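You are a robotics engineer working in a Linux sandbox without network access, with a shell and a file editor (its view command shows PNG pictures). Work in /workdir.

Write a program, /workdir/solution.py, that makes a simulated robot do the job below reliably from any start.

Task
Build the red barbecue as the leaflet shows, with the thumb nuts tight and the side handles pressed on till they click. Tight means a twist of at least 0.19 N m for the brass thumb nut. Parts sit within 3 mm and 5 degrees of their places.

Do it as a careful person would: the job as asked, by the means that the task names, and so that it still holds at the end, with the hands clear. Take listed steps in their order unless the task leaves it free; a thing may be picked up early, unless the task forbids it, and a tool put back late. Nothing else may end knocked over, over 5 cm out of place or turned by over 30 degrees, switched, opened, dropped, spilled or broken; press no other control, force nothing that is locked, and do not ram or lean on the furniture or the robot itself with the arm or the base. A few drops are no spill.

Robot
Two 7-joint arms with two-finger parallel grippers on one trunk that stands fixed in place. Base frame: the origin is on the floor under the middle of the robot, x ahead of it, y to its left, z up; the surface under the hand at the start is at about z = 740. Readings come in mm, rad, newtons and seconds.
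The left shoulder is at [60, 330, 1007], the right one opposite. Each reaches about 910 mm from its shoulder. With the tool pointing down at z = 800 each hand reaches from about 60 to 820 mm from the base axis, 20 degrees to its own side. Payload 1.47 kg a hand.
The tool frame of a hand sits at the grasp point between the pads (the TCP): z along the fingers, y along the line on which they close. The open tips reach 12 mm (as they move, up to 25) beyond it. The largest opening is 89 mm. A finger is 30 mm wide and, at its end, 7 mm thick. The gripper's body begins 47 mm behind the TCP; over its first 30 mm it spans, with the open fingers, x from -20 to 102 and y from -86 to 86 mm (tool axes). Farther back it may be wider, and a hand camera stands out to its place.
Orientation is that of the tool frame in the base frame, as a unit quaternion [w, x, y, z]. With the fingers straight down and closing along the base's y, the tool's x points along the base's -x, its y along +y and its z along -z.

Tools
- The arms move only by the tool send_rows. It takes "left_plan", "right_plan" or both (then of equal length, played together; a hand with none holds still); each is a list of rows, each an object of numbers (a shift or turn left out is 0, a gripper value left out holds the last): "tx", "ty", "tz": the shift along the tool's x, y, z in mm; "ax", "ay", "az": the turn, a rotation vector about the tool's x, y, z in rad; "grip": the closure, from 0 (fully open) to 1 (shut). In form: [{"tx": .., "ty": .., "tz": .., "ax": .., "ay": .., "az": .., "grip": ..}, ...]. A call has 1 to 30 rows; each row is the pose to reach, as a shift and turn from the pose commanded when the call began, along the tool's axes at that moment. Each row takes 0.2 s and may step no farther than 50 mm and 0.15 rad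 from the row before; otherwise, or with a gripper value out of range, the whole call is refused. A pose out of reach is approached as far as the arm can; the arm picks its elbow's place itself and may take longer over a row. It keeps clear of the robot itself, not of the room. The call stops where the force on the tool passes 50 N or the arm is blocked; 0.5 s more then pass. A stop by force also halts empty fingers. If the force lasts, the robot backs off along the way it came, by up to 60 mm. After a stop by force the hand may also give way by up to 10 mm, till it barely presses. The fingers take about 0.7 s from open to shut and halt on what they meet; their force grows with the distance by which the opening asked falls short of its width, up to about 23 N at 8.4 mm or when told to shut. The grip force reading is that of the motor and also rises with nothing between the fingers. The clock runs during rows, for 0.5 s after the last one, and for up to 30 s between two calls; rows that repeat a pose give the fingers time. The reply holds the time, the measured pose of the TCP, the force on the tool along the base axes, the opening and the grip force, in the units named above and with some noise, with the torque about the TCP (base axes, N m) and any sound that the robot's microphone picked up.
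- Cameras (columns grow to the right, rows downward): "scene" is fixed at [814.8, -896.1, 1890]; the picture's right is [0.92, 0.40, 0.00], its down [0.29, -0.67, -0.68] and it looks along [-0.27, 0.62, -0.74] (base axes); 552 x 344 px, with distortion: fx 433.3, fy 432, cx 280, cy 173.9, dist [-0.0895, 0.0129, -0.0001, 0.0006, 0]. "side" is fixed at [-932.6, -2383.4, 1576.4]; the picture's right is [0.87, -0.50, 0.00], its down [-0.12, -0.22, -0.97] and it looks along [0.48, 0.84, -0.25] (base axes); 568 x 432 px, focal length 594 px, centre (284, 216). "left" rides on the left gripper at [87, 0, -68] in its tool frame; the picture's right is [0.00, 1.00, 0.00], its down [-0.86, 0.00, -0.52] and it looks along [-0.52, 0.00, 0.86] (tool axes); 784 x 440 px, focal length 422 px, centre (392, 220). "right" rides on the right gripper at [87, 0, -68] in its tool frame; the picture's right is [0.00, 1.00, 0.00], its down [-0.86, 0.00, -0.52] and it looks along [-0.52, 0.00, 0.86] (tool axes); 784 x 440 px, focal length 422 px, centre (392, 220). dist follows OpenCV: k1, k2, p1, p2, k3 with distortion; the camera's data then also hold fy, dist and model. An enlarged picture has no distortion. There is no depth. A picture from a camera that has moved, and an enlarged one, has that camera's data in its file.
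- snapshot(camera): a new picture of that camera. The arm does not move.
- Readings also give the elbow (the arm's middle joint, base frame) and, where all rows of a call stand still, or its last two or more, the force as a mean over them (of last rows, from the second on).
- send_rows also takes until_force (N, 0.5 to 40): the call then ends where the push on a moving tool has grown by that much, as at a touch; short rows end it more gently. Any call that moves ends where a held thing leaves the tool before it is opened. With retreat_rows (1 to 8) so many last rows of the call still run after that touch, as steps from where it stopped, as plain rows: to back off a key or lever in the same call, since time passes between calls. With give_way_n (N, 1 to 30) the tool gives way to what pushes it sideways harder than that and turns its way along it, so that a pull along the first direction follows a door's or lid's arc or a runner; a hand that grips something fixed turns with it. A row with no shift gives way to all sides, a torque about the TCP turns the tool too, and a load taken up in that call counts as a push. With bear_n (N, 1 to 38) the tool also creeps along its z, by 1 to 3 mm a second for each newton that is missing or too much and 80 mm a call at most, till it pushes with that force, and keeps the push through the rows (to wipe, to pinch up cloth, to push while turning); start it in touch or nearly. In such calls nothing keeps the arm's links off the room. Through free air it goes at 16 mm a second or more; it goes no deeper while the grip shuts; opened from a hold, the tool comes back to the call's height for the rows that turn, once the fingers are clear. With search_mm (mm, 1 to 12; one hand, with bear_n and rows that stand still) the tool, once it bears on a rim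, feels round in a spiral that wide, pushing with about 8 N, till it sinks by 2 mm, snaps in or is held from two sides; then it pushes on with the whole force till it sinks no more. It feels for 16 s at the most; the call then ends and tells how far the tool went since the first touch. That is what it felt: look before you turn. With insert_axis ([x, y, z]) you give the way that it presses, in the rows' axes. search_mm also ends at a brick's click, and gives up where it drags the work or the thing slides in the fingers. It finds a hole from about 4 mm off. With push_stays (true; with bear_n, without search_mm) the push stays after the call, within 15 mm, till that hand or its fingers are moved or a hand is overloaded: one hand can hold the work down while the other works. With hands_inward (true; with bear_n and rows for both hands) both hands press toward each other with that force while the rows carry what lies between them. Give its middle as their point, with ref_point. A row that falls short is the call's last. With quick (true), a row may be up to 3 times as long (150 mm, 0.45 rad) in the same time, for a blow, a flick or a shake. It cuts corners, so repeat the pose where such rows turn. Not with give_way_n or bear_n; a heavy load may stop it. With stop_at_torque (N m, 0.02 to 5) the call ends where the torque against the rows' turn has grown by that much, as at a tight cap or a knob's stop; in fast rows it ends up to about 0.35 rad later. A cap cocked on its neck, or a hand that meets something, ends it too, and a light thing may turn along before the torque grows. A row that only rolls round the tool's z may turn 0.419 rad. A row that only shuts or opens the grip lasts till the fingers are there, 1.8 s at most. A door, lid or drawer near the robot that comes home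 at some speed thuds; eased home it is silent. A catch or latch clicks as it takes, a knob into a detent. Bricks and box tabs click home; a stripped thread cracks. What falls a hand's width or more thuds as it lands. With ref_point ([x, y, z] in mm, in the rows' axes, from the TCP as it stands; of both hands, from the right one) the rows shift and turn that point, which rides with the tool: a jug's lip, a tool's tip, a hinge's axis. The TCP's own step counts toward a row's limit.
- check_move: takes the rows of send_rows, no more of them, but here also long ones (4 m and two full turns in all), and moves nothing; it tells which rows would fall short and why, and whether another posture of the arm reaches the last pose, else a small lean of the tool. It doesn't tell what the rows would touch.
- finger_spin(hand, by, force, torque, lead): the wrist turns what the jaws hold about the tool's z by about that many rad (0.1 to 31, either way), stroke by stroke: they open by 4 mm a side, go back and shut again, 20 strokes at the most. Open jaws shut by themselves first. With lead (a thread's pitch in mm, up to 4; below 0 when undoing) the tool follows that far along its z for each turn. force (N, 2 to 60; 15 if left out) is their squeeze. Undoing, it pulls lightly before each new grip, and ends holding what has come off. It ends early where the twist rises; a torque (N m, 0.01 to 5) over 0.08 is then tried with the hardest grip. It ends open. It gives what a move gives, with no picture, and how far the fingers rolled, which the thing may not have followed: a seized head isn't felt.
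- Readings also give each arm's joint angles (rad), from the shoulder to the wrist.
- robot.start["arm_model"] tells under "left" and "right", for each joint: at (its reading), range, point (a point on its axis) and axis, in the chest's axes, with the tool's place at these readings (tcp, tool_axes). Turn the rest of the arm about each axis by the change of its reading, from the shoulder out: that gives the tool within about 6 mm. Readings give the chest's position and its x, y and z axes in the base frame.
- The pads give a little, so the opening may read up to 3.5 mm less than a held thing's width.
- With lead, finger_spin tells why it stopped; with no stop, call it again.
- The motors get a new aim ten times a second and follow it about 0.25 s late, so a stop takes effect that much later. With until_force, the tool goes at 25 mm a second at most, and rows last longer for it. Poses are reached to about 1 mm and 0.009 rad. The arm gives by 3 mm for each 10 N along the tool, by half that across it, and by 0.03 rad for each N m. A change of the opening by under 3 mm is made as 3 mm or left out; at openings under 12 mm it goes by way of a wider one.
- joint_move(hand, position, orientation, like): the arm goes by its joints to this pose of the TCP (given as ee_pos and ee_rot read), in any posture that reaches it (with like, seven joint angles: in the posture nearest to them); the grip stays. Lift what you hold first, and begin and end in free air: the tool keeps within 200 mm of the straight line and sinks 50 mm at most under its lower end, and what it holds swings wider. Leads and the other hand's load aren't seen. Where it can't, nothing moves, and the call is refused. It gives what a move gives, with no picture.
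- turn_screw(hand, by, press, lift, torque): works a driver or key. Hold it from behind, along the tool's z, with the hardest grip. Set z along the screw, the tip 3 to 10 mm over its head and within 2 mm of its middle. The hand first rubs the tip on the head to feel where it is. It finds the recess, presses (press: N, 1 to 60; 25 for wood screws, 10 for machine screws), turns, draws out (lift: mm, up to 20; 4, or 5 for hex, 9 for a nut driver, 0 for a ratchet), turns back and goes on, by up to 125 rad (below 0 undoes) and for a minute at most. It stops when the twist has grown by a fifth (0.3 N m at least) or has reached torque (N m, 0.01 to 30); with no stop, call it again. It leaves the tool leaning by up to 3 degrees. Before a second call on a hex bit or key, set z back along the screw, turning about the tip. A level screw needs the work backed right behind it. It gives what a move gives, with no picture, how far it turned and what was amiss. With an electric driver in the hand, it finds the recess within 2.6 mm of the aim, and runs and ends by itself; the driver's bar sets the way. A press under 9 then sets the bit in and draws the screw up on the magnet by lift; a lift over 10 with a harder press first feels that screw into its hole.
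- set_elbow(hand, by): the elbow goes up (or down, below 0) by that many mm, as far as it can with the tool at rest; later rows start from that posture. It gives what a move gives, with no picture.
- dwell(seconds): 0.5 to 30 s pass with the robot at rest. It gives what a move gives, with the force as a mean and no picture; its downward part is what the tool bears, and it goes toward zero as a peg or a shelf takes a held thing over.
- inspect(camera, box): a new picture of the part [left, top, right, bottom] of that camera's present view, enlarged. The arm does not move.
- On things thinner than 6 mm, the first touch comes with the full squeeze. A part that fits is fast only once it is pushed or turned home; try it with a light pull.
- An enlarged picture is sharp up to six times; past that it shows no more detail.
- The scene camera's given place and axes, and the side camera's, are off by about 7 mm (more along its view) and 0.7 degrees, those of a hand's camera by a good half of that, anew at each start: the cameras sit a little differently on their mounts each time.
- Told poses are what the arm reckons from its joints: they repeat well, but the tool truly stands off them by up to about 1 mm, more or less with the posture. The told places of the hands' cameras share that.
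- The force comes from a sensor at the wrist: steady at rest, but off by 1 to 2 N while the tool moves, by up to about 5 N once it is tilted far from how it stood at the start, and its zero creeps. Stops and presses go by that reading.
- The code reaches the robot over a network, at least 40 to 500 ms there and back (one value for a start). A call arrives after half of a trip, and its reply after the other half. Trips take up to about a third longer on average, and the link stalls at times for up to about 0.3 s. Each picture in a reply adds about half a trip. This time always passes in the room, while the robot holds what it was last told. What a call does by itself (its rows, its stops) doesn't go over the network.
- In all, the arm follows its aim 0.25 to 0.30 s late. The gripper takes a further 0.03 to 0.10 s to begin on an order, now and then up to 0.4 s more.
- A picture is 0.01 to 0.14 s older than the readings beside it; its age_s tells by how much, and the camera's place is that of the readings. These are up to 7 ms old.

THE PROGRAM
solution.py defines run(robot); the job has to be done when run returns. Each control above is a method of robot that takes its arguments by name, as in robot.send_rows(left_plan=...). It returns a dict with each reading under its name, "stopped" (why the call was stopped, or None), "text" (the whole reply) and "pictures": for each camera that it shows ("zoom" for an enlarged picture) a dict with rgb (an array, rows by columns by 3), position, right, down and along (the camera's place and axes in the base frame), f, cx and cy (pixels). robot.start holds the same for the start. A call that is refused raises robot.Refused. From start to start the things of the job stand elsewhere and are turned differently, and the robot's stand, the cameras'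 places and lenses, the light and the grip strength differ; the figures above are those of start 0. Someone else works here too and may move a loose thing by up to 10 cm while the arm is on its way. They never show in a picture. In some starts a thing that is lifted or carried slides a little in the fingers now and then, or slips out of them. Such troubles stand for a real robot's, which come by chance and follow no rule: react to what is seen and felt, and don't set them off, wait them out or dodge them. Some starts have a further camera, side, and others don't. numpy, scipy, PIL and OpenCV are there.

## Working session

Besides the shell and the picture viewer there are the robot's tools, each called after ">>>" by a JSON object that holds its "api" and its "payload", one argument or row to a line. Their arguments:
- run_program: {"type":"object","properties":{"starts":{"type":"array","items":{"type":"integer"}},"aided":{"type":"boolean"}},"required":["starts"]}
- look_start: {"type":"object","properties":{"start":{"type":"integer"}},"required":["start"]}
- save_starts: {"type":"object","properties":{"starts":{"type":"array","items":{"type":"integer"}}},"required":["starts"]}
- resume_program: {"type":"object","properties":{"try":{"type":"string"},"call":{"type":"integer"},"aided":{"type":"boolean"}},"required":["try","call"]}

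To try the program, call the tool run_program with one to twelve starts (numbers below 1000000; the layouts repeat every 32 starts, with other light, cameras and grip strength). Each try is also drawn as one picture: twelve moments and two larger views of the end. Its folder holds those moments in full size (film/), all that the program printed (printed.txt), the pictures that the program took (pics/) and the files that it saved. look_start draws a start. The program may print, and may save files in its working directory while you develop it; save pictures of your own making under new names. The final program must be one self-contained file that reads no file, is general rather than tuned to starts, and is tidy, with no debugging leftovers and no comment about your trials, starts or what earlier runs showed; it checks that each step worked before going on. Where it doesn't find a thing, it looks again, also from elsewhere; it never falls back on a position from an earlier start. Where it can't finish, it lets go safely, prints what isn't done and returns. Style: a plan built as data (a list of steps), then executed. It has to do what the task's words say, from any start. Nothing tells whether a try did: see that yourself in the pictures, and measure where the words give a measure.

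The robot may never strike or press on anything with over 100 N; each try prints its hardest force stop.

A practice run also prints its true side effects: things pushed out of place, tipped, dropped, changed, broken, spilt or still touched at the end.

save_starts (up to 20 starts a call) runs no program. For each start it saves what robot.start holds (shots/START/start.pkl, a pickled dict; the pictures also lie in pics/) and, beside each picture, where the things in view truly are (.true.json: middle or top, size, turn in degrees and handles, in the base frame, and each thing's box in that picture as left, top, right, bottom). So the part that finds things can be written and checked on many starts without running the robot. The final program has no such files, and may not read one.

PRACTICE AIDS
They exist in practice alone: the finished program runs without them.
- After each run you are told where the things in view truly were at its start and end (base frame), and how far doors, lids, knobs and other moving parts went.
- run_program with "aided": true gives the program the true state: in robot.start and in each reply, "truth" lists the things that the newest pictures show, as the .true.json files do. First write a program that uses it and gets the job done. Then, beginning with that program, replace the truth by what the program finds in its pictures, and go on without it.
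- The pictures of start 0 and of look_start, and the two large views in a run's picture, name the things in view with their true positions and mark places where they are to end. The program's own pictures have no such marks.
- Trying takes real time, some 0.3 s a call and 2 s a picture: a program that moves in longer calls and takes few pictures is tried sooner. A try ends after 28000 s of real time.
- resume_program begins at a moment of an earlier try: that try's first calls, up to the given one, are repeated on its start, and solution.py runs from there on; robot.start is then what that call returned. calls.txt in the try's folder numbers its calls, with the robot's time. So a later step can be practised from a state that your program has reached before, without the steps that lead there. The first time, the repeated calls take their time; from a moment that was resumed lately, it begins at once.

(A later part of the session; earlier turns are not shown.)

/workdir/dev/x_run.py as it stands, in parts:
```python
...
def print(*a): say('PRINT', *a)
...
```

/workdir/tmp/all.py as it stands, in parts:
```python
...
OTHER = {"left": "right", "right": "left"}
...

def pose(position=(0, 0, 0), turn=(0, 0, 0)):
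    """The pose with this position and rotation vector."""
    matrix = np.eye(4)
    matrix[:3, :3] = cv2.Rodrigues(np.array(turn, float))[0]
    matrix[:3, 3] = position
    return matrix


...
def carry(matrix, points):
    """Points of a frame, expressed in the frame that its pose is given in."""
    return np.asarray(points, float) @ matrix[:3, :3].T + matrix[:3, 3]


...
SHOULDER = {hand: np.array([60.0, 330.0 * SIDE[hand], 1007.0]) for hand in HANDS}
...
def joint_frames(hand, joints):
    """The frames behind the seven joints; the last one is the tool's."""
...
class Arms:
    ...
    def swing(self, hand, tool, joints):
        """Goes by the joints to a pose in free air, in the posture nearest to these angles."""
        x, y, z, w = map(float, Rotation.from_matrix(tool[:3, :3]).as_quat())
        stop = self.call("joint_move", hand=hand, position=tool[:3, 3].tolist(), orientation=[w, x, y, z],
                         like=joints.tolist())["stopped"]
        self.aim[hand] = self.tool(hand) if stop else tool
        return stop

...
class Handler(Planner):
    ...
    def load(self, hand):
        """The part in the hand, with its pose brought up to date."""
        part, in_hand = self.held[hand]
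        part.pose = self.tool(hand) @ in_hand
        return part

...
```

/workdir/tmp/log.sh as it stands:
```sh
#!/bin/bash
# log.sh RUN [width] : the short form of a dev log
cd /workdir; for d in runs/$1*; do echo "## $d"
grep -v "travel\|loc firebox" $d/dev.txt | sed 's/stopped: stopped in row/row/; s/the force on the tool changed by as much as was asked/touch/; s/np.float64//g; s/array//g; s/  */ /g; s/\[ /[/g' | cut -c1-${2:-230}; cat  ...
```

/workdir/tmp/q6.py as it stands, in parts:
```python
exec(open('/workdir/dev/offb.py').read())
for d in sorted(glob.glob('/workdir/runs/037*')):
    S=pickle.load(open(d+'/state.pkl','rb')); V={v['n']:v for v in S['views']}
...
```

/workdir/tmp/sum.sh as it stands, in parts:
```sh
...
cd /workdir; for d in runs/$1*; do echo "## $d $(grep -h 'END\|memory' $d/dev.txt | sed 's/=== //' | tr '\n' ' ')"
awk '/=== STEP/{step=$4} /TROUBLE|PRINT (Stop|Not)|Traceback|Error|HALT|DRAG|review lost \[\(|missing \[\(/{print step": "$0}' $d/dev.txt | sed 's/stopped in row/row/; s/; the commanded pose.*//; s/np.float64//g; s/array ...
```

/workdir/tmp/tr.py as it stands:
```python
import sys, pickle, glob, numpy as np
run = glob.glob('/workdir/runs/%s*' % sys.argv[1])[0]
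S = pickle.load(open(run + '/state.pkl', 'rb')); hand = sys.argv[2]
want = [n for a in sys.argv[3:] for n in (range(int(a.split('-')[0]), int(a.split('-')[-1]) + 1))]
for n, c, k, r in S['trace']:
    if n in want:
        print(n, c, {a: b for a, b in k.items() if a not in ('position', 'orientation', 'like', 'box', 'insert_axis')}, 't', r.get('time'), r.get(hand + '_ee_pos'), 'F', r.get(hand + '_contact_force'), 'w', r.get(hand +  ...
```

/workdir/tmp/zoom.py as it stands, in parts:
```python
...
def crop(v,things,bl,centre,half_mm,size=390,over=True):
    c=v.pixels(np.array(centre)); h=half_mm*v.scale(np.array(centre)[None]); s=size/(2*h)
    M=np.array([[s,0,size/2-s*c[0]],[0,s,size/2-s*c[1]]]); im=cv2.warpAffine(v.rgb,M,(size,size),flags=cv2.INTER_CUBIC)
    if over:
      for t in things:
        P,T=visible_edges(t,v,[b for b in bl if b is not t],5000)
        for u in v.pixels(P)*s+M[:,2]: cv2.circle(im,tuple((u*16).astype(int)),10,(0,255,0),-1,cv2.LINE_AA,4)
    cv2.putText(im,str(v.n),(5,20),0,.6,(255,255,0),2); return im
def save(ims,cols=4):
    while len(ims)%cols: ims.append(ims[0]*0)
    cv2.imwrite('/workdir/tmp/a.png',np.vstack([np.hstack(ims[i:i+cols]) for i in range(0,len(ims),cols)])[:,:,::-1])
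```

```bash
cd /workdir && cat > tmp/q8.py <<'EOF'
exec(open('/workdir/dev/offb.py').read())
import re
def caps(h,j):
    F=joint_frames(h,j); P=lambda k:F[k][:3,3]
    return dict(base=np.linspace(SHOULDER[h]-(0,0,267),SHOULDER[h],10),upper=np.linspace(SHOULDER[h],P(2),10),fore=np.linspace(P(2),P(3),12),wrist=np.linspace(P(3),P(5),4),hand=np.linspace(P(5),carry(F[6],(0,0,-60)),8),tip=carry(F[6],[(0,0,-30),(0,0,20)]),cam=carry(F[6],[(85,0,-80)]))
seen=collections.Counter()
for d in sorted(glob.glob('/workdir/runs/03[3-7]*')):
    try: S=pickle.load(open(d+'/state.pkl','rb'))
    except: continue
    for n,c,k,r in S['trace']:
        m=re.search(r'(left|right) hand out of reach.*?\(row \d+: ([^;]*);',r['text'])
        if m:
            seen[m[2][:25]]+=1
            if 'meet' in m[2]:
                h=m[1]; A,B=caps(h,r[h+'_joint angles']),caps(OTHER[h],r[OTHER[h]+'_joint angles'])
                D=sorted((round(cdist(A[a],B[b]).min()),a,b) for a in A for b in B); own=sorted((round(cdist(A[a],A[b]).min()),a,b) for a in ('wrist','hand','tip','cam') for b in ('base','upper'))
                key=(d[-3:],D[0][0]//8)
                if not seen[key]: print(d[-12:],n,h,m[2][:40],np.round(r[h+'_ee_pos']),D[:2],own[:1])
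                seen[key]+=1
print({k:v for k,v in seen.items() if isinstance(k,str)})
EOF
python3 tmp/q8.py; grep -c REFUSED runs/037*/dev.txt; python3 -c "
from PIL import Image
a=Image.open('/workdir/start0/pics/000_side.png'); a.crop((150,60,450,330)).resize((900,810),Image.LANCZOS).save('/workdir/tmp/a.png')"
```

```text
037_start230 328 left the arm would meet the other arm [ 231. -242.  996.] [(133, 'cam', 'base'), (133, 'cam', 'upper')] [(351, 'wrist', 'upper')]
037_start230 798 left the arm would meet the other arm [ 255. -236.  925.] [(153, 'hand', 'upper'), (160, 'wrist', 'upper')] [(351, 'wrist', 'upper')]
037_start250 296 left the arm would meet the other arm [ 370. -254.  895.] [(168, 'hand', 'base'), (168, 'hand', 'upper')] [(351, 'wrist', 'upper')]
037_start254 292 left the arm would meet the other arm [ 224. -198. 1047.] [(148, 'hand', 'upper'), (148, 'wrist', 'upper')] [(351, 'wrist', 'upper')]
037_start254 294 left the arm would meet the other arm [ 187. -181. 1059.] [(161, 'hand', 'upper'), (161, 'wrist', 'upper')] [(351, 'wrist', 'upper')]
037_start254 318 left the arm would meet the other arm [ 242. -129.  803.] [(178, 'hand', 'base'), (178, 'hand', 'upper')] [(348, 'wrist', 'upper')]
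037_start254 323 left the arm would meet the other arm [ 316. -122.  917.] [(171, 'hand', 'base'), (171, 'hand', 'upper')] [(351, 'wrist', 'upper')]
037_start254 325 left the arm would meet the other arm [ 210. -184. 1045.] [(159, 'hand', 'upper'), (159, 'wrist', 'upper')] [(351, 'wrist', 'upper')]
{'the arm is stretched': 8, 'the arm would meet the ot': 50, 'joint 6, 7 at its end (1 ': 6, 'joint 7 at its end (1 is ': 1}
runs/037_start230/dev.txt:6
runs/037_start239/dev.txt:6
runs/037_start245/dev.txt:1
runs/037_start250/dev.txt:5
runs/037_start251/dev.txt:0
runs/037_start252/dev.txt:0
runs/037_start253/dev.txt:3
runs/037_start254/dev.txt:59
runs/037_start255/dev.txt:0
runs/037_start256/dev.txt:0
```

View /workdir/tmp/a.png

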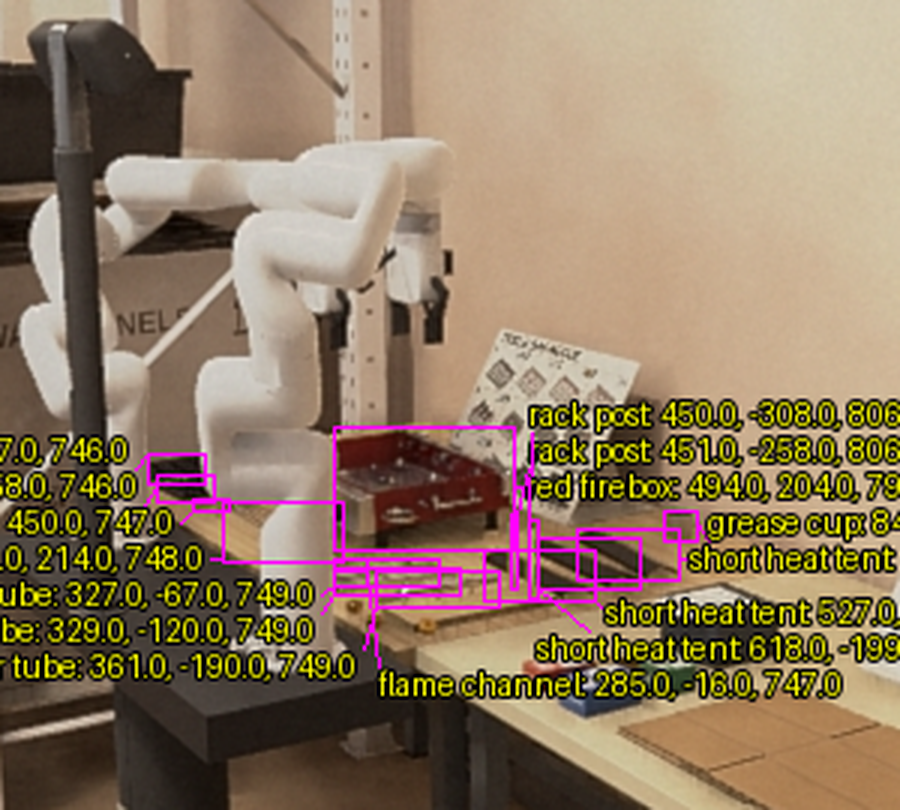

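```bash
cd /workdir && cat > tmp/q9.py <<'EOF'
exec(open('/workdir/dev/offb.py').read())
S=pickle.load(open('/workdir/runs/037_start254/state.pkl','rb')); T={n:(c,k,r) for n,c,k,r in S['trace']}
for n in (574,581,582): c,k,r=T[n]; print(n,c,k.get('position') and np.round(k['position']),k.get('like') and np.round(k['like'],2),r['left_ee_pos'],r['left_joint angles'],r['time'])
a=np.array(T[581][2]['left_joint angles']); z=np.array(T[582][1]['like'])
for s in np.linspace(0,1,8): print(joint_frames('left',a+(z-a)*s)[-1][:3,3].round(),end=' ')
print()
# do swings end in the posture asked, and how long do they take?
import re
for d in sorted(glob.glob('/workdir/runs/037*')):
    S=pickle.load(open(d+'/state.pkl','rb')); prev=None; odd=[]; N=0
    for n,c,k,r in S['trace']:
        if c=='joint_move':
            h=k['hand']; N+=1; dq=np.abs(np.array(r[h+'_joint angles'])-k['like']).max()
            if dq>0.6 and prev: odd.append((n,round(dq,1)))
        if 'left_joint angles' in r: prev=r
    print(d[-3:],N,odd[:12])
print(set(re.sub(r'[\d.]+','#',l)[:120] for n,c,k,r in S['trace'] if c=='joint_move' for l in r['text'].split('\n') if not l.startswith(('left','right','chest','time'))))
EOF
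python3 tmp/q9.py | sed 's/np.float64//g'; for s in 230 239 250 253; do grep -h -A1 REFUSED runs/037_start$s/dev.txt | grep -v REFUSED | grep -v "^--" | cut -c1-150; done
```

```text
574 send_rows None None [248.1, -172.5, 787.2] [2.068, 0.927, -0.531, 2.407, 0.688, -0.913, 0.435] 1646.0
581 send_rows None None [413.1, 317.8, 1102.9] [-1.15, 0.782, 2.033, 1.737, 2.353, -1.651, -3.07] 1671.0
582 joint_move [ 249. -173.  826.] [ 1.47  0.7   0.09  2.38  0.79 -1.14 -0.09] [440.4, -13.4, 874.5] [0.3, 0.524, 0.901, 2.349, 1.229, -0.993, -0.805] 1675.4
[ 413.  318. 1103.] [ 454.  257. 1027.] [473. 187. 963.] [473. 111. 914.] [452.  29. 879.] [406. -52. 854.] [ 336. -123.  837.] [ 249. -173.  826.] 
230 227 []
239 176 [(482, (0.8)), (514, (1.7))]
245 286 []
250 135 []
251 132 []
252 138 []
253 128 []
254 185 [(582, (1.2))]
255 117 []
256 177 []
set()
[289] travel right [ 248. -259.  802.] err [0.59 0.  ] q [ 0.2 -0.5 -0.1  3.   0.2  0.8  1.6]
[307] travel right [ 390. -185.  803.] err [0.7 0. ] q [-0.5 -0.1  0.9  2.7  0.6  0.5  1.4]
[336] travel left [ 230. -241.  802.] err [0.59 0.  ] q [ 1.4  0.5 -0.1  2.  -0.2  0.4 -1.6]
[356] send_rows stopped: stopped in row 20 (right hand): the held thing left the tool | heard: thud
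[798] send_rows stopped: None | left hand out of reach, approached as far as the arm can: row 14 (row 14: the arm would meet the other arm; short by 6
[872] travel left [  5. 555. 970.] err [0.66 0.  ] q [-1.3 -1.8 -1.3  2.8 -0.5  1.4 -1.1]
[297] travel right [ 239. -203.  824.] err [0.53 0.01] q [-0.9 -0.6  2.   2.4 -0.1  1.4  2.7]
[306] travel right [ 236. -208.  803.] err [0.58 0.  ] q [-1.3  1.   2.   2.9 -1.1  1.3 -0.8]
[512] travel right [ 467. -154. 1001.] err [0.43 0.  ] q [ 0.3  0.3 -0.5  2.1  1.3  1.9 -0.1]
[745] travel left [ 280. -130.  991.] err [0.2 0. ] q [ 0.7  0.1  0.8  2.1 -1.2  1.2  2.1]
[757] travel right [ 454. -135.  929.] err [0.82 0.  ] q [ 1.2  0.1 -1.   2.2  0.8  1.2  1. ]
[760]    loc firebox [758] 0.61/0.51 moved [ 0.7 -0.9 -0.  -0.   0.  -0.9]
[296] send_rows stopped: None | left hand out of reach, approached as far as the arm can: row 5 (row 5: the arm would meet the other arm; short by 24.
[300] send_rows stopped: None | left hand out of reach, approached as far as the arm can: row 5 (row 5: the arm would meet the other arm; short by 29.
[303] send_rows stopped: None | left hand out of reach, approached as far as the arm can: row 4 (row 4: the arm would meet the other arm; short by 28.
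[332] travel right [ 280. -346.  802.] err [0.55 0.  ] q [ 1.1 -0.4 -0.9  2.8  2.4 -0.5  0.9]
[351] travel right [285. -86. 800.] err [0.95 0.  ] q [ 1.4 -0.  -0.5  2.6 -0.4  0.7 -0.8]
[291] send_rows stopped: None | right hand out of reach, approached as far as the arm can: row 23 (row 23: joint 6, 7 at its end (1 is at the shoulder
[293] send_rows stopped: None | right hand out of reach, approached as far as the arm can: row 6 (row 6: joint 6, 7 at its end (1 is at the shoulder);
[295] travel right [ 331. -204.  803.] err [4.85 0.01] q [-1.8 -1.4  1.6  2.3 -1.9 -1.7  3.1]
```

```bash
cd /workdir && F='misfit [0-9][0-9][0-9]\|misfit [3-9][0-9]\.\|missing \[\]\|review lost \[\]\|PRINT\|LOOKED'; tmp/log.sh 037_start230 200 | sed -n '/STEP 18/,/STEP 19/p' | grep -v "$F" | head -50; tmp/log.sh 037_start256 200 | sed -n '/STEP 0/,/STEP 1 /p;/STEP 14/,/STEP 15/p' | grep -v "$F" | head -80
```

```text
[725] === STEP 18 right rack post t 1676 cpu 163 real 1884
[725] WAY right cost 0.06 lean 0.00 from [453. -446. 740.] tilt 0.00 to [680. -109. 815.] direct
[731] loc rack post [731] 0.67/0.64 moved [-4.1 4.1 -0.1 0.7 -0.2 76.2]
[735] took F [0.5 0.4 -0.5] w 12.1
[739] loc rack post [738, 739] 0.62/0.46 moved [-8.8 -0.5 -4.8 0.7 183.3 0.1]
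[740] send_rows stopped: None | right hand out of reach, approached as far as the arm can: row 2 (row 2: the arm is stretched; short by 5.0 mm and 0.07 rad)
[740] === TROUBLE the right hand was stopped: out of reach t 1700 cpu 165 real 1909
[741] send_rows stopped: None | right hand out of reach, approached as far as the arm can: row 3 (row 3: the arm is stretched; short by 6.0 mm and 0.0 rad)
[765] any way up 0.52/0.50 tilt 0.32
[765] CONFIRM rack post True [761, 763, 765] from [449. -394. 806.] to [466. -458. 808.] tilt 0.32 cpu 5
[765] === STEP 18 right rack post t 1744 cpu 173 real 1956
[765] WAY right cost 0.04 lean -0.25 from [451. -445. 749.] tilt 0.32 to [678. -110. 815.] direct
[770] loc rack post [770] 0.81/0.77 moved [-0. 0.7 -0.8 0.5 1.2 11.9]
[772] === TROUBLE the fingers met something on their way round the rack post t 1758 cpu 174 real 1968
[791] any way up 0.27/0.19 tilt 1.73
[791] CONFIRM rack post False [787, 789, 791] from [272. -454. 806.] to [272. -454. 806.] tilt 0.00 cpu 5
[796] REFUSED joint_move was refused: it found no way there; nothing moved
[798] send_rows stopped: None | left hand out of reach, approached as far as the arm can: row 14 (row 14: the arm would meet the other arm; short by 6.0 mm and 0.017 rad)
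[801] any way up 0.23/0.21 tilt 1.71
[801] CONFIRM rack post False [794, 796, 801] from [368. -307. 746.] to [368. -307. 746.] tilt 1.56 cpu 5
[808] any way up 0.29/0.20 tilt 1.56
[808] CONFIRM rack post False [803, 806, 808] from [436. -318. 759.] to [436. -318. 759.] tilt 1.65 cpu 5
[814] any way up 0.35/0.26 tilt 1.56
[814] CONFIRM rack post False [810, 812, 814] from [442. -431. 748.] to [442. -431. 748.] tilt 1.58 cpu 5
[814] missing [('rack post', 1)]
[840] any way up 0.22/0.21 tilt 1.41
[840] CONFIRM rack post False [836, 838, 840] from [267. -175. 745.] to [267. -175. 745.] tilt 1.60 cpu 5
[846] any way up 0.26/0.18 tilt 1.51
[846] CONFIRM rack post False [842, 844, 846] from [374. -322. 747.] to [374. -322. 747.] tilt 1.62 cpu 4
[846] missing [('rack post', 1)]
[871] REFUSED joint_move was refused: it found no way there; nothing moved
[887] any way up 0.32/0.30 tilt 0.46
[887] CONFIRM rack post False [883, 885, 887] from [449. -394. 806.] to [449. -394. 806.] tilt 0.00 cpu 5
[893] any way up 0.52/0.49 tilt 1.35
[893] CONFIRM rack post True [889, 891, 893] from [319. 3. 746.] to [272. -40. 753.] tilt 1.35 cpu 5
[893] === STEP 18 right rack post t 2054 cpu 401 real 2456
[893] === TROUBLE no hand can take a rack post to its place t 2054 cpu 409 real 2465
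[911] any way up 0.49/0.46 tilt 0.34
[911] CONFIRM rack post True [907, 909, 911] from [449. -394. 806.] to [466. -456. 807.] tilt 0.34 cpu 4
[911] === STEP 18 right rack post t 2096 cpu 417 real 2505
[911] WAY right cost 0.05 lean -0.33 from [452. -442. 748.] tilt 0.34 to [679. -109. 815.] direct
[916] loc rack post [916] 0.77/0.75 moved [-1.5 -0.5 -0.8 -0.4 1.5 44.6]
[920] took F [0.7 1.3 -1.6] w 12.1
[924] loc rack post [923, 924] 0.56/0.37 moved [-0.5 -0.6 -0.3 -5.3 35.6 0.3]
[930] loc rack post [929, 930] 0.66/0.50 moved [0.5 0.1 0.3 -0.1 16. 0. ]
[930] misfit 1.8 [1.7 -0.2 0.6 -0.7 -13.8 -0. ]
[934] loc rack post [933, 934] 0.58/0.48 moved [0. 0.2 0.6 -0.8 -0.8 -0. ]
[934] misfit 0.3 [0.1 0.2 0.6 -0.8 -0.8 -0. ]
[934] misfit 0.3 [0.1 0.2 0.6 -0.8 -0.8 -0. ]
[934] === STEP 19 warming rack t 2134 cpu 420 real 2538
[39] === STEP 0 left burner t 93 cpu 30 real 152
[39] WAY left cost 0.76 lean 0.00 from [413. -69. 740.] tilt 0.00 to [593. 330. 796.] direct
[47] loc burner [47] 0.60/0.60 moved [-0.1 0.4 0.8 1.1 0.9 -1.7]
[51] took F [-0.1 -0.1 -0.9] w 18.8
[57] loc burner [55, 57] 0.42/0.34 moved [14. -0.4 1.6 0.3 75.8 6.5]
[62] loc burner [61, 62] 0.27/0.21 moved [0.1 0.9 -0.3 0.1 30.4 2.6]
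[62] === TROUBLE the burner isn't where it should be t 162 cpu 34 real 210
[91] any way up 0.54/0.43 tilt 0.02
[91] CONFIRM burner True [86, 89, 91] from [285. -75. 749.] to [287. -74. 749.] tilt 0.00 cpu 10
[91] === STEP 0 left burner t 229 cpu 48 real 286
[91] WAY left cost 0.77 lean -0.10 from [372. -76. 740.] tilt 0.00 to [592. 330. 796.] direct
[98] loc burner [98] 0.62/0.62 moved [-1.5 -0.5 0.9 1.2 2.1 0.7]
[102] took F [-0.3 -0.2 -0.9] w 18.8
[108] loc burner [106, 108] 0.65/0.59 moved [0.9 -0. -1.2 2. 1.6 3.8]
[113] loc burner [112, 113] 0.65/0.65 moved [-0. -0.1 0.2 1.4 -0.1 -3.3]
[113] misfit 0.5 [0.2 0.1 0.1 1. 0.6 3. ]
[117] loc burner [116, 117] 0.65/0.64 moved [0.3 -0.2 0.1 1.2 0.5 0.9]
[117] misfit 0.4 [0.3 -0.1 0.1 1.2 0.5 0.9]
[117] misfit 0.4 [0.3 -0.1 0.1 1.2 0.5 0.9]
[117] === STEP 1 middle burner t 290 cpu 51 real 343
[553] === STEP 14 left side handle t 1610 cpu 116 real 1692
[553] WAY left cost 2.56 lean -0.50 from [678. 380. 740.] tilt 0.00 to [510. 421. 819.] direct
[560] loc side handle [560] 0.71/0.65 moved [-0.5 -1.3 -0.1 -1.8 0.3 -4. ]
[564] took F [-0.7 0.8 -0.4] w 24.1
[569] loc side handle [568, 569] 0.61/0.59 moved [2.3 0.2 -3.4 0.7 -30.3 -15.9]
[574] loc side handle [573, 574] 0.65/0.63 moved [-0.8 0.7 0.1 -1.9 -12.2 -3.7]
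[574] misfit 1.4 [-0.3 -1. 3.9 1.9 23.3 6.3]
[575] send_rows stopped: None | ('left', ([-3.1, -0.4, 15.3]), (856.9))
[576] send_rows stopped: None | ('left', ([-7.8, -1.2, 25.2]), (856.8))
[578] === STEP 14 left side handle t 1665 cpu 121 real 1750
[578] misfit 1.3 [0.8 -0.8 1.5 5.3 19. 3.5]
[582] loc side handle [582] 0.63/0.60 moved [-2. 2.5 -0.4 0.5 0. -19.9]
[585] send_rows stopped: None | heard: snap ('left', ([-10.2, -0.2, 19.8]), (866.4))
[587] loc side handle [587] 0.72/0.70 moved [1. -3.2 -2.6 -314.4 -68.8 -4.5]
[587] misfit 11.3 [1.8 -6.7 -2.1 -314.4 -68.9 -4.5]
[587] === TROUBLE the side handle doesn't sit in its seat t 1684 cpu 123 real 1770
[605] any way up 0.52/0.30 tilt 3.14
[605] CONFIRM side handle True [601, 603, 605] from [509. 421. 827.] to [509. 422. 830.] tilt 3.14 cpu 6
[605] === STEP 14 left side handle t 1728 cpu 138 real 1826
[605] WAY PASS left->right cost 1.49 from [510. 422. 842.] meet [449. 11. 1010.] to [244. -21. 740.]
[609] loc side handle [609] 0.65/0.61 moved [-0.6 -0.2 0.7 -0.1 -3.5 -0.3]
[612] === TROUBLE the fingers met something on their way round the side handle t 1749 cpu 141 real 1846
[632] any way up 0.59/0.51 tilt 0.02
[632] CONFIRM side handle True [628, 630, 632] from [510. 422. 837.] to [510. 422. 830.] tilt 0.02 cpu 6
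[632] === STEP 14 left side handle t 1803 cpu 156 real 1911
[632] misfit 1.4 [0.2 -0.7 0. -17.8 0.3 -12. ]
[635] loc side handle [635] 0.61/0.37 moved [0.8 -0.3 -0.6 0. 1.3 0.2]
[638] send_rows stopped: None | ('left', ([-8.9, -2.1, 19.4]), (866.2))
[640] loc side handle [640] 0.66/0.62 moved [1.2 -0. -4.7 -9.9 40.6 -3.6]
[640] misfit 7.1 [0.8 -0.1 -4.7 -10. 40.6 -3.6]
[640] === TROUBLE the side handle doesn't sit in its seat t 1824 cpu 157 real 1928
[659] any way up 0.55/0.37 tilt 3.13
[659] CONFIRM side handle True [655, 657, 659] from [512. 422. 840.] to [510. 422. 830.] tilt 3.13 cpu 6
[659] === STEP 14 left side handle t 1869 cpu 173 real 1981
[659] WAY PASS left->right cost 1.52 from [510. 422. 842.] meet [449. 11. 1010.] to [244. -21. 740.]
[663] loc side handle [663] 0.62/0.37 moved [0. -0.2 0.9 0.3 -1.8 0.7]
[666] === TROUBLE the fingers met something on their way round the side handle t 1889 cpu 176 real 1996
[686] any way up 0.61/0.55 tilt 0.02
[686] CONFIRM side handle True [682, 684, 686] from [511. 401. 808.] to [510. 422. 831.] tilt 0.02 cpu 6
[686] === STEP 14 left side handle t 1939 cpu 191 real 2054
[686] misfit 1.4 [-0. -0.6 0.2 -19.3 -2.4 -12.8]
[691] loc side handle [691] 0.72/0.72 moved [0.1 0.2 -1.2 -2.4 -0.1 1.3]
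[694] send_rows stopped: None | ('left', ([-10.1, -1. , 20.1]), (866.6))
[696] loc side handle [696] 0.66/0.57 moved [-0.1 -0.7 -0.6 0.3 -1.3 -4. ]
[696] misfit 1.1 [-0.1 -0.7 -0.6 0.3 -1.3 -4. ]
[696] misfit 1.1 [-0.1 -0.7 -0.6 0.3 -1.3 -4. ]
[696] === STEP 15 right side handle t 1967 cpu 192 real 2077
```

```bash
cd /workdir && F='misfit [0-9][0-9][0-9]\|misfit [3-9][0-9]\.\|missing \[\]\|review lost \[\]\|PRINT\|LOOKED'; for a in 239:13 251:10 250:3 252:1; do s=${a%:*}; k=${a#*:}; tmp/log.sh 037_start$s 200 | sed -n "/STEP $k /,/STEP $((k+1)) /p" | grep -v "$F" | grep -B4 -A7 TROUBLE; echo; done; python3 tmp/tr.py 037_start239 left 611-614;  python3 tmp/tr.py 037_start251 right 467-470; python3 tmp/tr.py 037_start250 left 154-157; python3 tmp/tr.py 037_start256 left 582-586
```

```text
[606] === STEP 13 left grate t 1483 cpu 140 real 1766
[606] WAY left cost 0.05 lean 0.00 from [350. 549. 740.] tilt 0.00 to [539. 205. 845.] direct
[612] loc grate [612] 0.76/0.74 moved [-0.4 0.5 -0.5 0.9 1.3 1.7]
[614] === TROUBLE the fingers met something on their way round the grate t 1494 cpu 140 real 1774
[636] any way up 0.70/0.58 tilt 0.00
[636] CONFIRM grate True [632, 634, 636] from [323. 463. 746.] to [322. 463. 746.] tilt 0.00 cpu 5
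[636] === STEP 13 left grate t 1530 cpu 149 real 1819
[636] WAY left cost 0.22 lean 0.00 from [322. 463. 740.] tilt 0.00 to [539. 204. 845.] direct
[641] loc grate [641] 0.77/0.74 moved [1. 0.6 0.2 -0.6 0.9 0.8]
[645] took F [0.4 0. -8.6] w 59.2
[650] loc grate [649, 650] 0.64/0.50 moved [-0.8 0.3 6.9 -12.4 -0.1 3.8]

[462] === STEP 10 right heat tent t 1387 cpu 110 real 1542
[462] WAY right cost 0.14 lean 0.10 from [760. -457. 740.] tilt 0.00 to [530. -89. 821.] direct
[468] loc heat tent [468] 0.91/0.91 moved [0.5 0.5 1.2 -0.8 0.7 0.2]
[470] === TROUBLE the fingers met something on their way round the heat tent t 1402 cpu 110 real 1552
[491] any way up 0.86/0.53 tilt 0.01
[491] CONFIRM heat tent True [487, 489, 491] from [751. -403. 750.] to [751. -403. 750.] tilt 0.00 cpu 5
[491] === STEP 10 right heat tent t 1437 cpu 118 real 1591
[491] WAY right cost 0.03 lean 0.00 from [751. -403. 740.] tilt 0.00 to [530. -91. 821.] direct
[496] loc heat tent [496] 0.91/0.91 moved [0.9 0.1 1.2 -1.2 0.5 0. ]
[500] took F [-0.2 -1.1 -1.3] w 53.9
[505] loc heat tent [504, 505] 0.85/0.83 moved [-0.4 -0.7 0. -3.3 -2.8 -0.8]

[141] took F [0. -0.5 -0.5] w 24.1
[147] === STEP 3 left thumb nut t 273 cpu 62 real 386
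[147] WAY left cost 0.51 lean -0.00 from [294. -100. 740.] tilt 0.00 to [684. 113. 799.] direct
[154] loc thumb nut [154] 0.84/0.77 moved [0.2 0.2 -0.9 -0.1 -0.7 -0.2]
[157] === TROUBLE the fingers didn't close on the thumb nut t 290 cpu 63 real 400
[175] fit_nut 0.74/0.74 [293.5 -173.3 740.5] tilt 0.00
[175] CONFIRM thumb nut True [172, 175] from [294. -174. 749.] to [293. -173. 748.] tilt 0.00 cpu 3
[175] === STEP 3 left thumb nut t 318 cpu 69 real 432
[175] WAY left cost 0.64 lean 0.00 from [293. -173. 740.] tilt 0.00 to [683. 113. 799.] direct
[181] loc thumb nut [181] 0.76/0.73 moved [-0.3 0.2 -0.6 0.4 0. -0.3]
[185] took F [-0.9 0.3 -1.1] w 24.1
[190] loc thumb nut [188, 190] 0.74/0.72 moved [-0.1 -0.1 -0.6 1.2 26.2 0.1]

[71] WAY right cost 1.05 lean 0.00 from [474. -239. 740.] tilt 0.00 to [592. 166. 796.] direct
[77] loc burner [77] 0.73/0.68 moved [0.2 0.4 0.6 1.6 1.2 0.1]
[81] took F [-0.1 -0.1 -0.9] w 19.2
[85] loc burner [84, 85] 0.32/0.27 moved [0.7 -0.1 -0.3 1.4 -4.9 -16.2]
[85] === TROUBLE the burner isn't where it should be t 181 cpu 38 real 243
[112] any way up 0.62/0.52 tilt 0.02
[112] CONFIRM burner True [107, 110, 112] from [195. -122. 749.] to [195. -123. 749.] tilt 0.00 cpu 9
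[112] === STEP 1 middle burner t 230 cpu 51 real 310
[112] WAY left cost 0.88 lean -0.20 from [434. -182. 740.] tilt 0.00 to [592. 166. 796.] direct
[118] loc burner [118] 0.61/0.56 moved [0. 0.5 0.4 0.5 0.9 0.7]
[122] took F [0. 0. -1.2] w 18.8
[127] loc burner [125, 127] 0.72/0.74 moved [-0.4 0.5 -0.4 -0. -0.9 -1.3]

611 joint_move {'hand': 'left'} t 1491.4 [350.2, 548.0, 841.5] F [0.5, -0.1, -0.6] w 68.8 g 0.1  
612 snapshot {'camera': 'left'} t None None F None w None g None  
613 send_rows {} t 1492.8 [349.5, 548.6, 783.1] F [0.5, -0.2, -0.1] w 68.8 g 0.1  
614 send_rows {'until_force': 6} t 1494.5 [349.6, 548.9, 771.4] F [0.2, -0.7, 1.3] w 69.2 g 1.3 stopped in row 6 (left hand): the force on the tool changed by as much 
467 joint_move {'hand': 'right'} t 1397.0 [759.0, -457.1, 841.0] F [-0.3, -0.7, -0.5] w 64.5 g 0.1  
468 snapshot {'camera': 'right'} t None None F None w None g None  
469 send_rows {} t 1399.1 [759.7, -456.1, 794.0] F [-0.3, -0.8, 0.1] w 64.5 g 0.1  
470 send_rows {'until_force': 6} t 1401.6 [761.0, -455.7, 778.3] F [-0.5, -0.8, 1.5] w 64.5 g 0.3 stopped in row 8 (right hand): the force on the tool changed by as muc 
154 snapshot {'camera': 'left'} t None None F None w None g None  
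155 send_rows {} t 287.1 [294.3, -99.1, 790.1] F [-0.3, 0.2, -0.6] w 34.0 g 0.2  
156 send_rows {'until_force': 6} t 289.1 [294.5, -99.5, 770.0] F [-0.4, 0.3, -0.6] w 34.0 g 0.1  
157 send_rows {} t 290.3 [294.4, -99.5, 770.0] F [-0.5, 0.4, -0.6] w 0.0 g 23.0  
582 snapshot {'camera': 'left'} t None None F None w None g None  
583 send_rows {'until_force': 8} t 1676.5 [510.6, 422.3, 875.2] F [-1.0, 0.6, 0.3] w 0.0 g 21.9  
584 send_rows {'until_force': 4} t 1679.6 [511.3, 423.0, 867.5] F [-1.0, 0.7, 1.0] w 0.0 g 22.5 stopped in row 10 (left hand): the force on the tool changed by as muc 
585 send_rows {'bear_n': 20.0} t 1681.8 [510.7, 422.8, 866.4] F [-10.2, -0.2, 19.8] w 0.0 g 22.0  snap
586 send_rows {} t 1684.3 [510.9, 422.7, 902.0] F [-0.9, 0.8, 0.1] w 0.0 g 22.1  
```

```bash
cd /workdir && ls && wc -l src/* && cat build.sh
```

```text
__pycache__
build.sh
dev
pics
runs
shots
solution.py
src
start0
tmp
   240 src/10_geometry.py
   118 src/15_models.py
   286 src/20_vision.py
   206 src/25_finding.py
   116 src/27_search.py
    88 src/30_kinematics.py
   111 src/40_arms.py
   184 src/50_bench.py
   247 src/60_survey.py
   286 src/70_planner.py
   355 src/80_fitter.py
   174 src/85_plan.py
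  2411 total
#!/bin/bash
# build.sh            -> clean solution.py
# build.sh dev/x.py   -> solution.py with hooks and an experiment's own run()
cd /workdir
cat src/*.py > solution.py
if [ -n "$1" ]; then cat dev/hooks.py "$@" >> solution.py; fi
python3 -m py_compile solution.py
```

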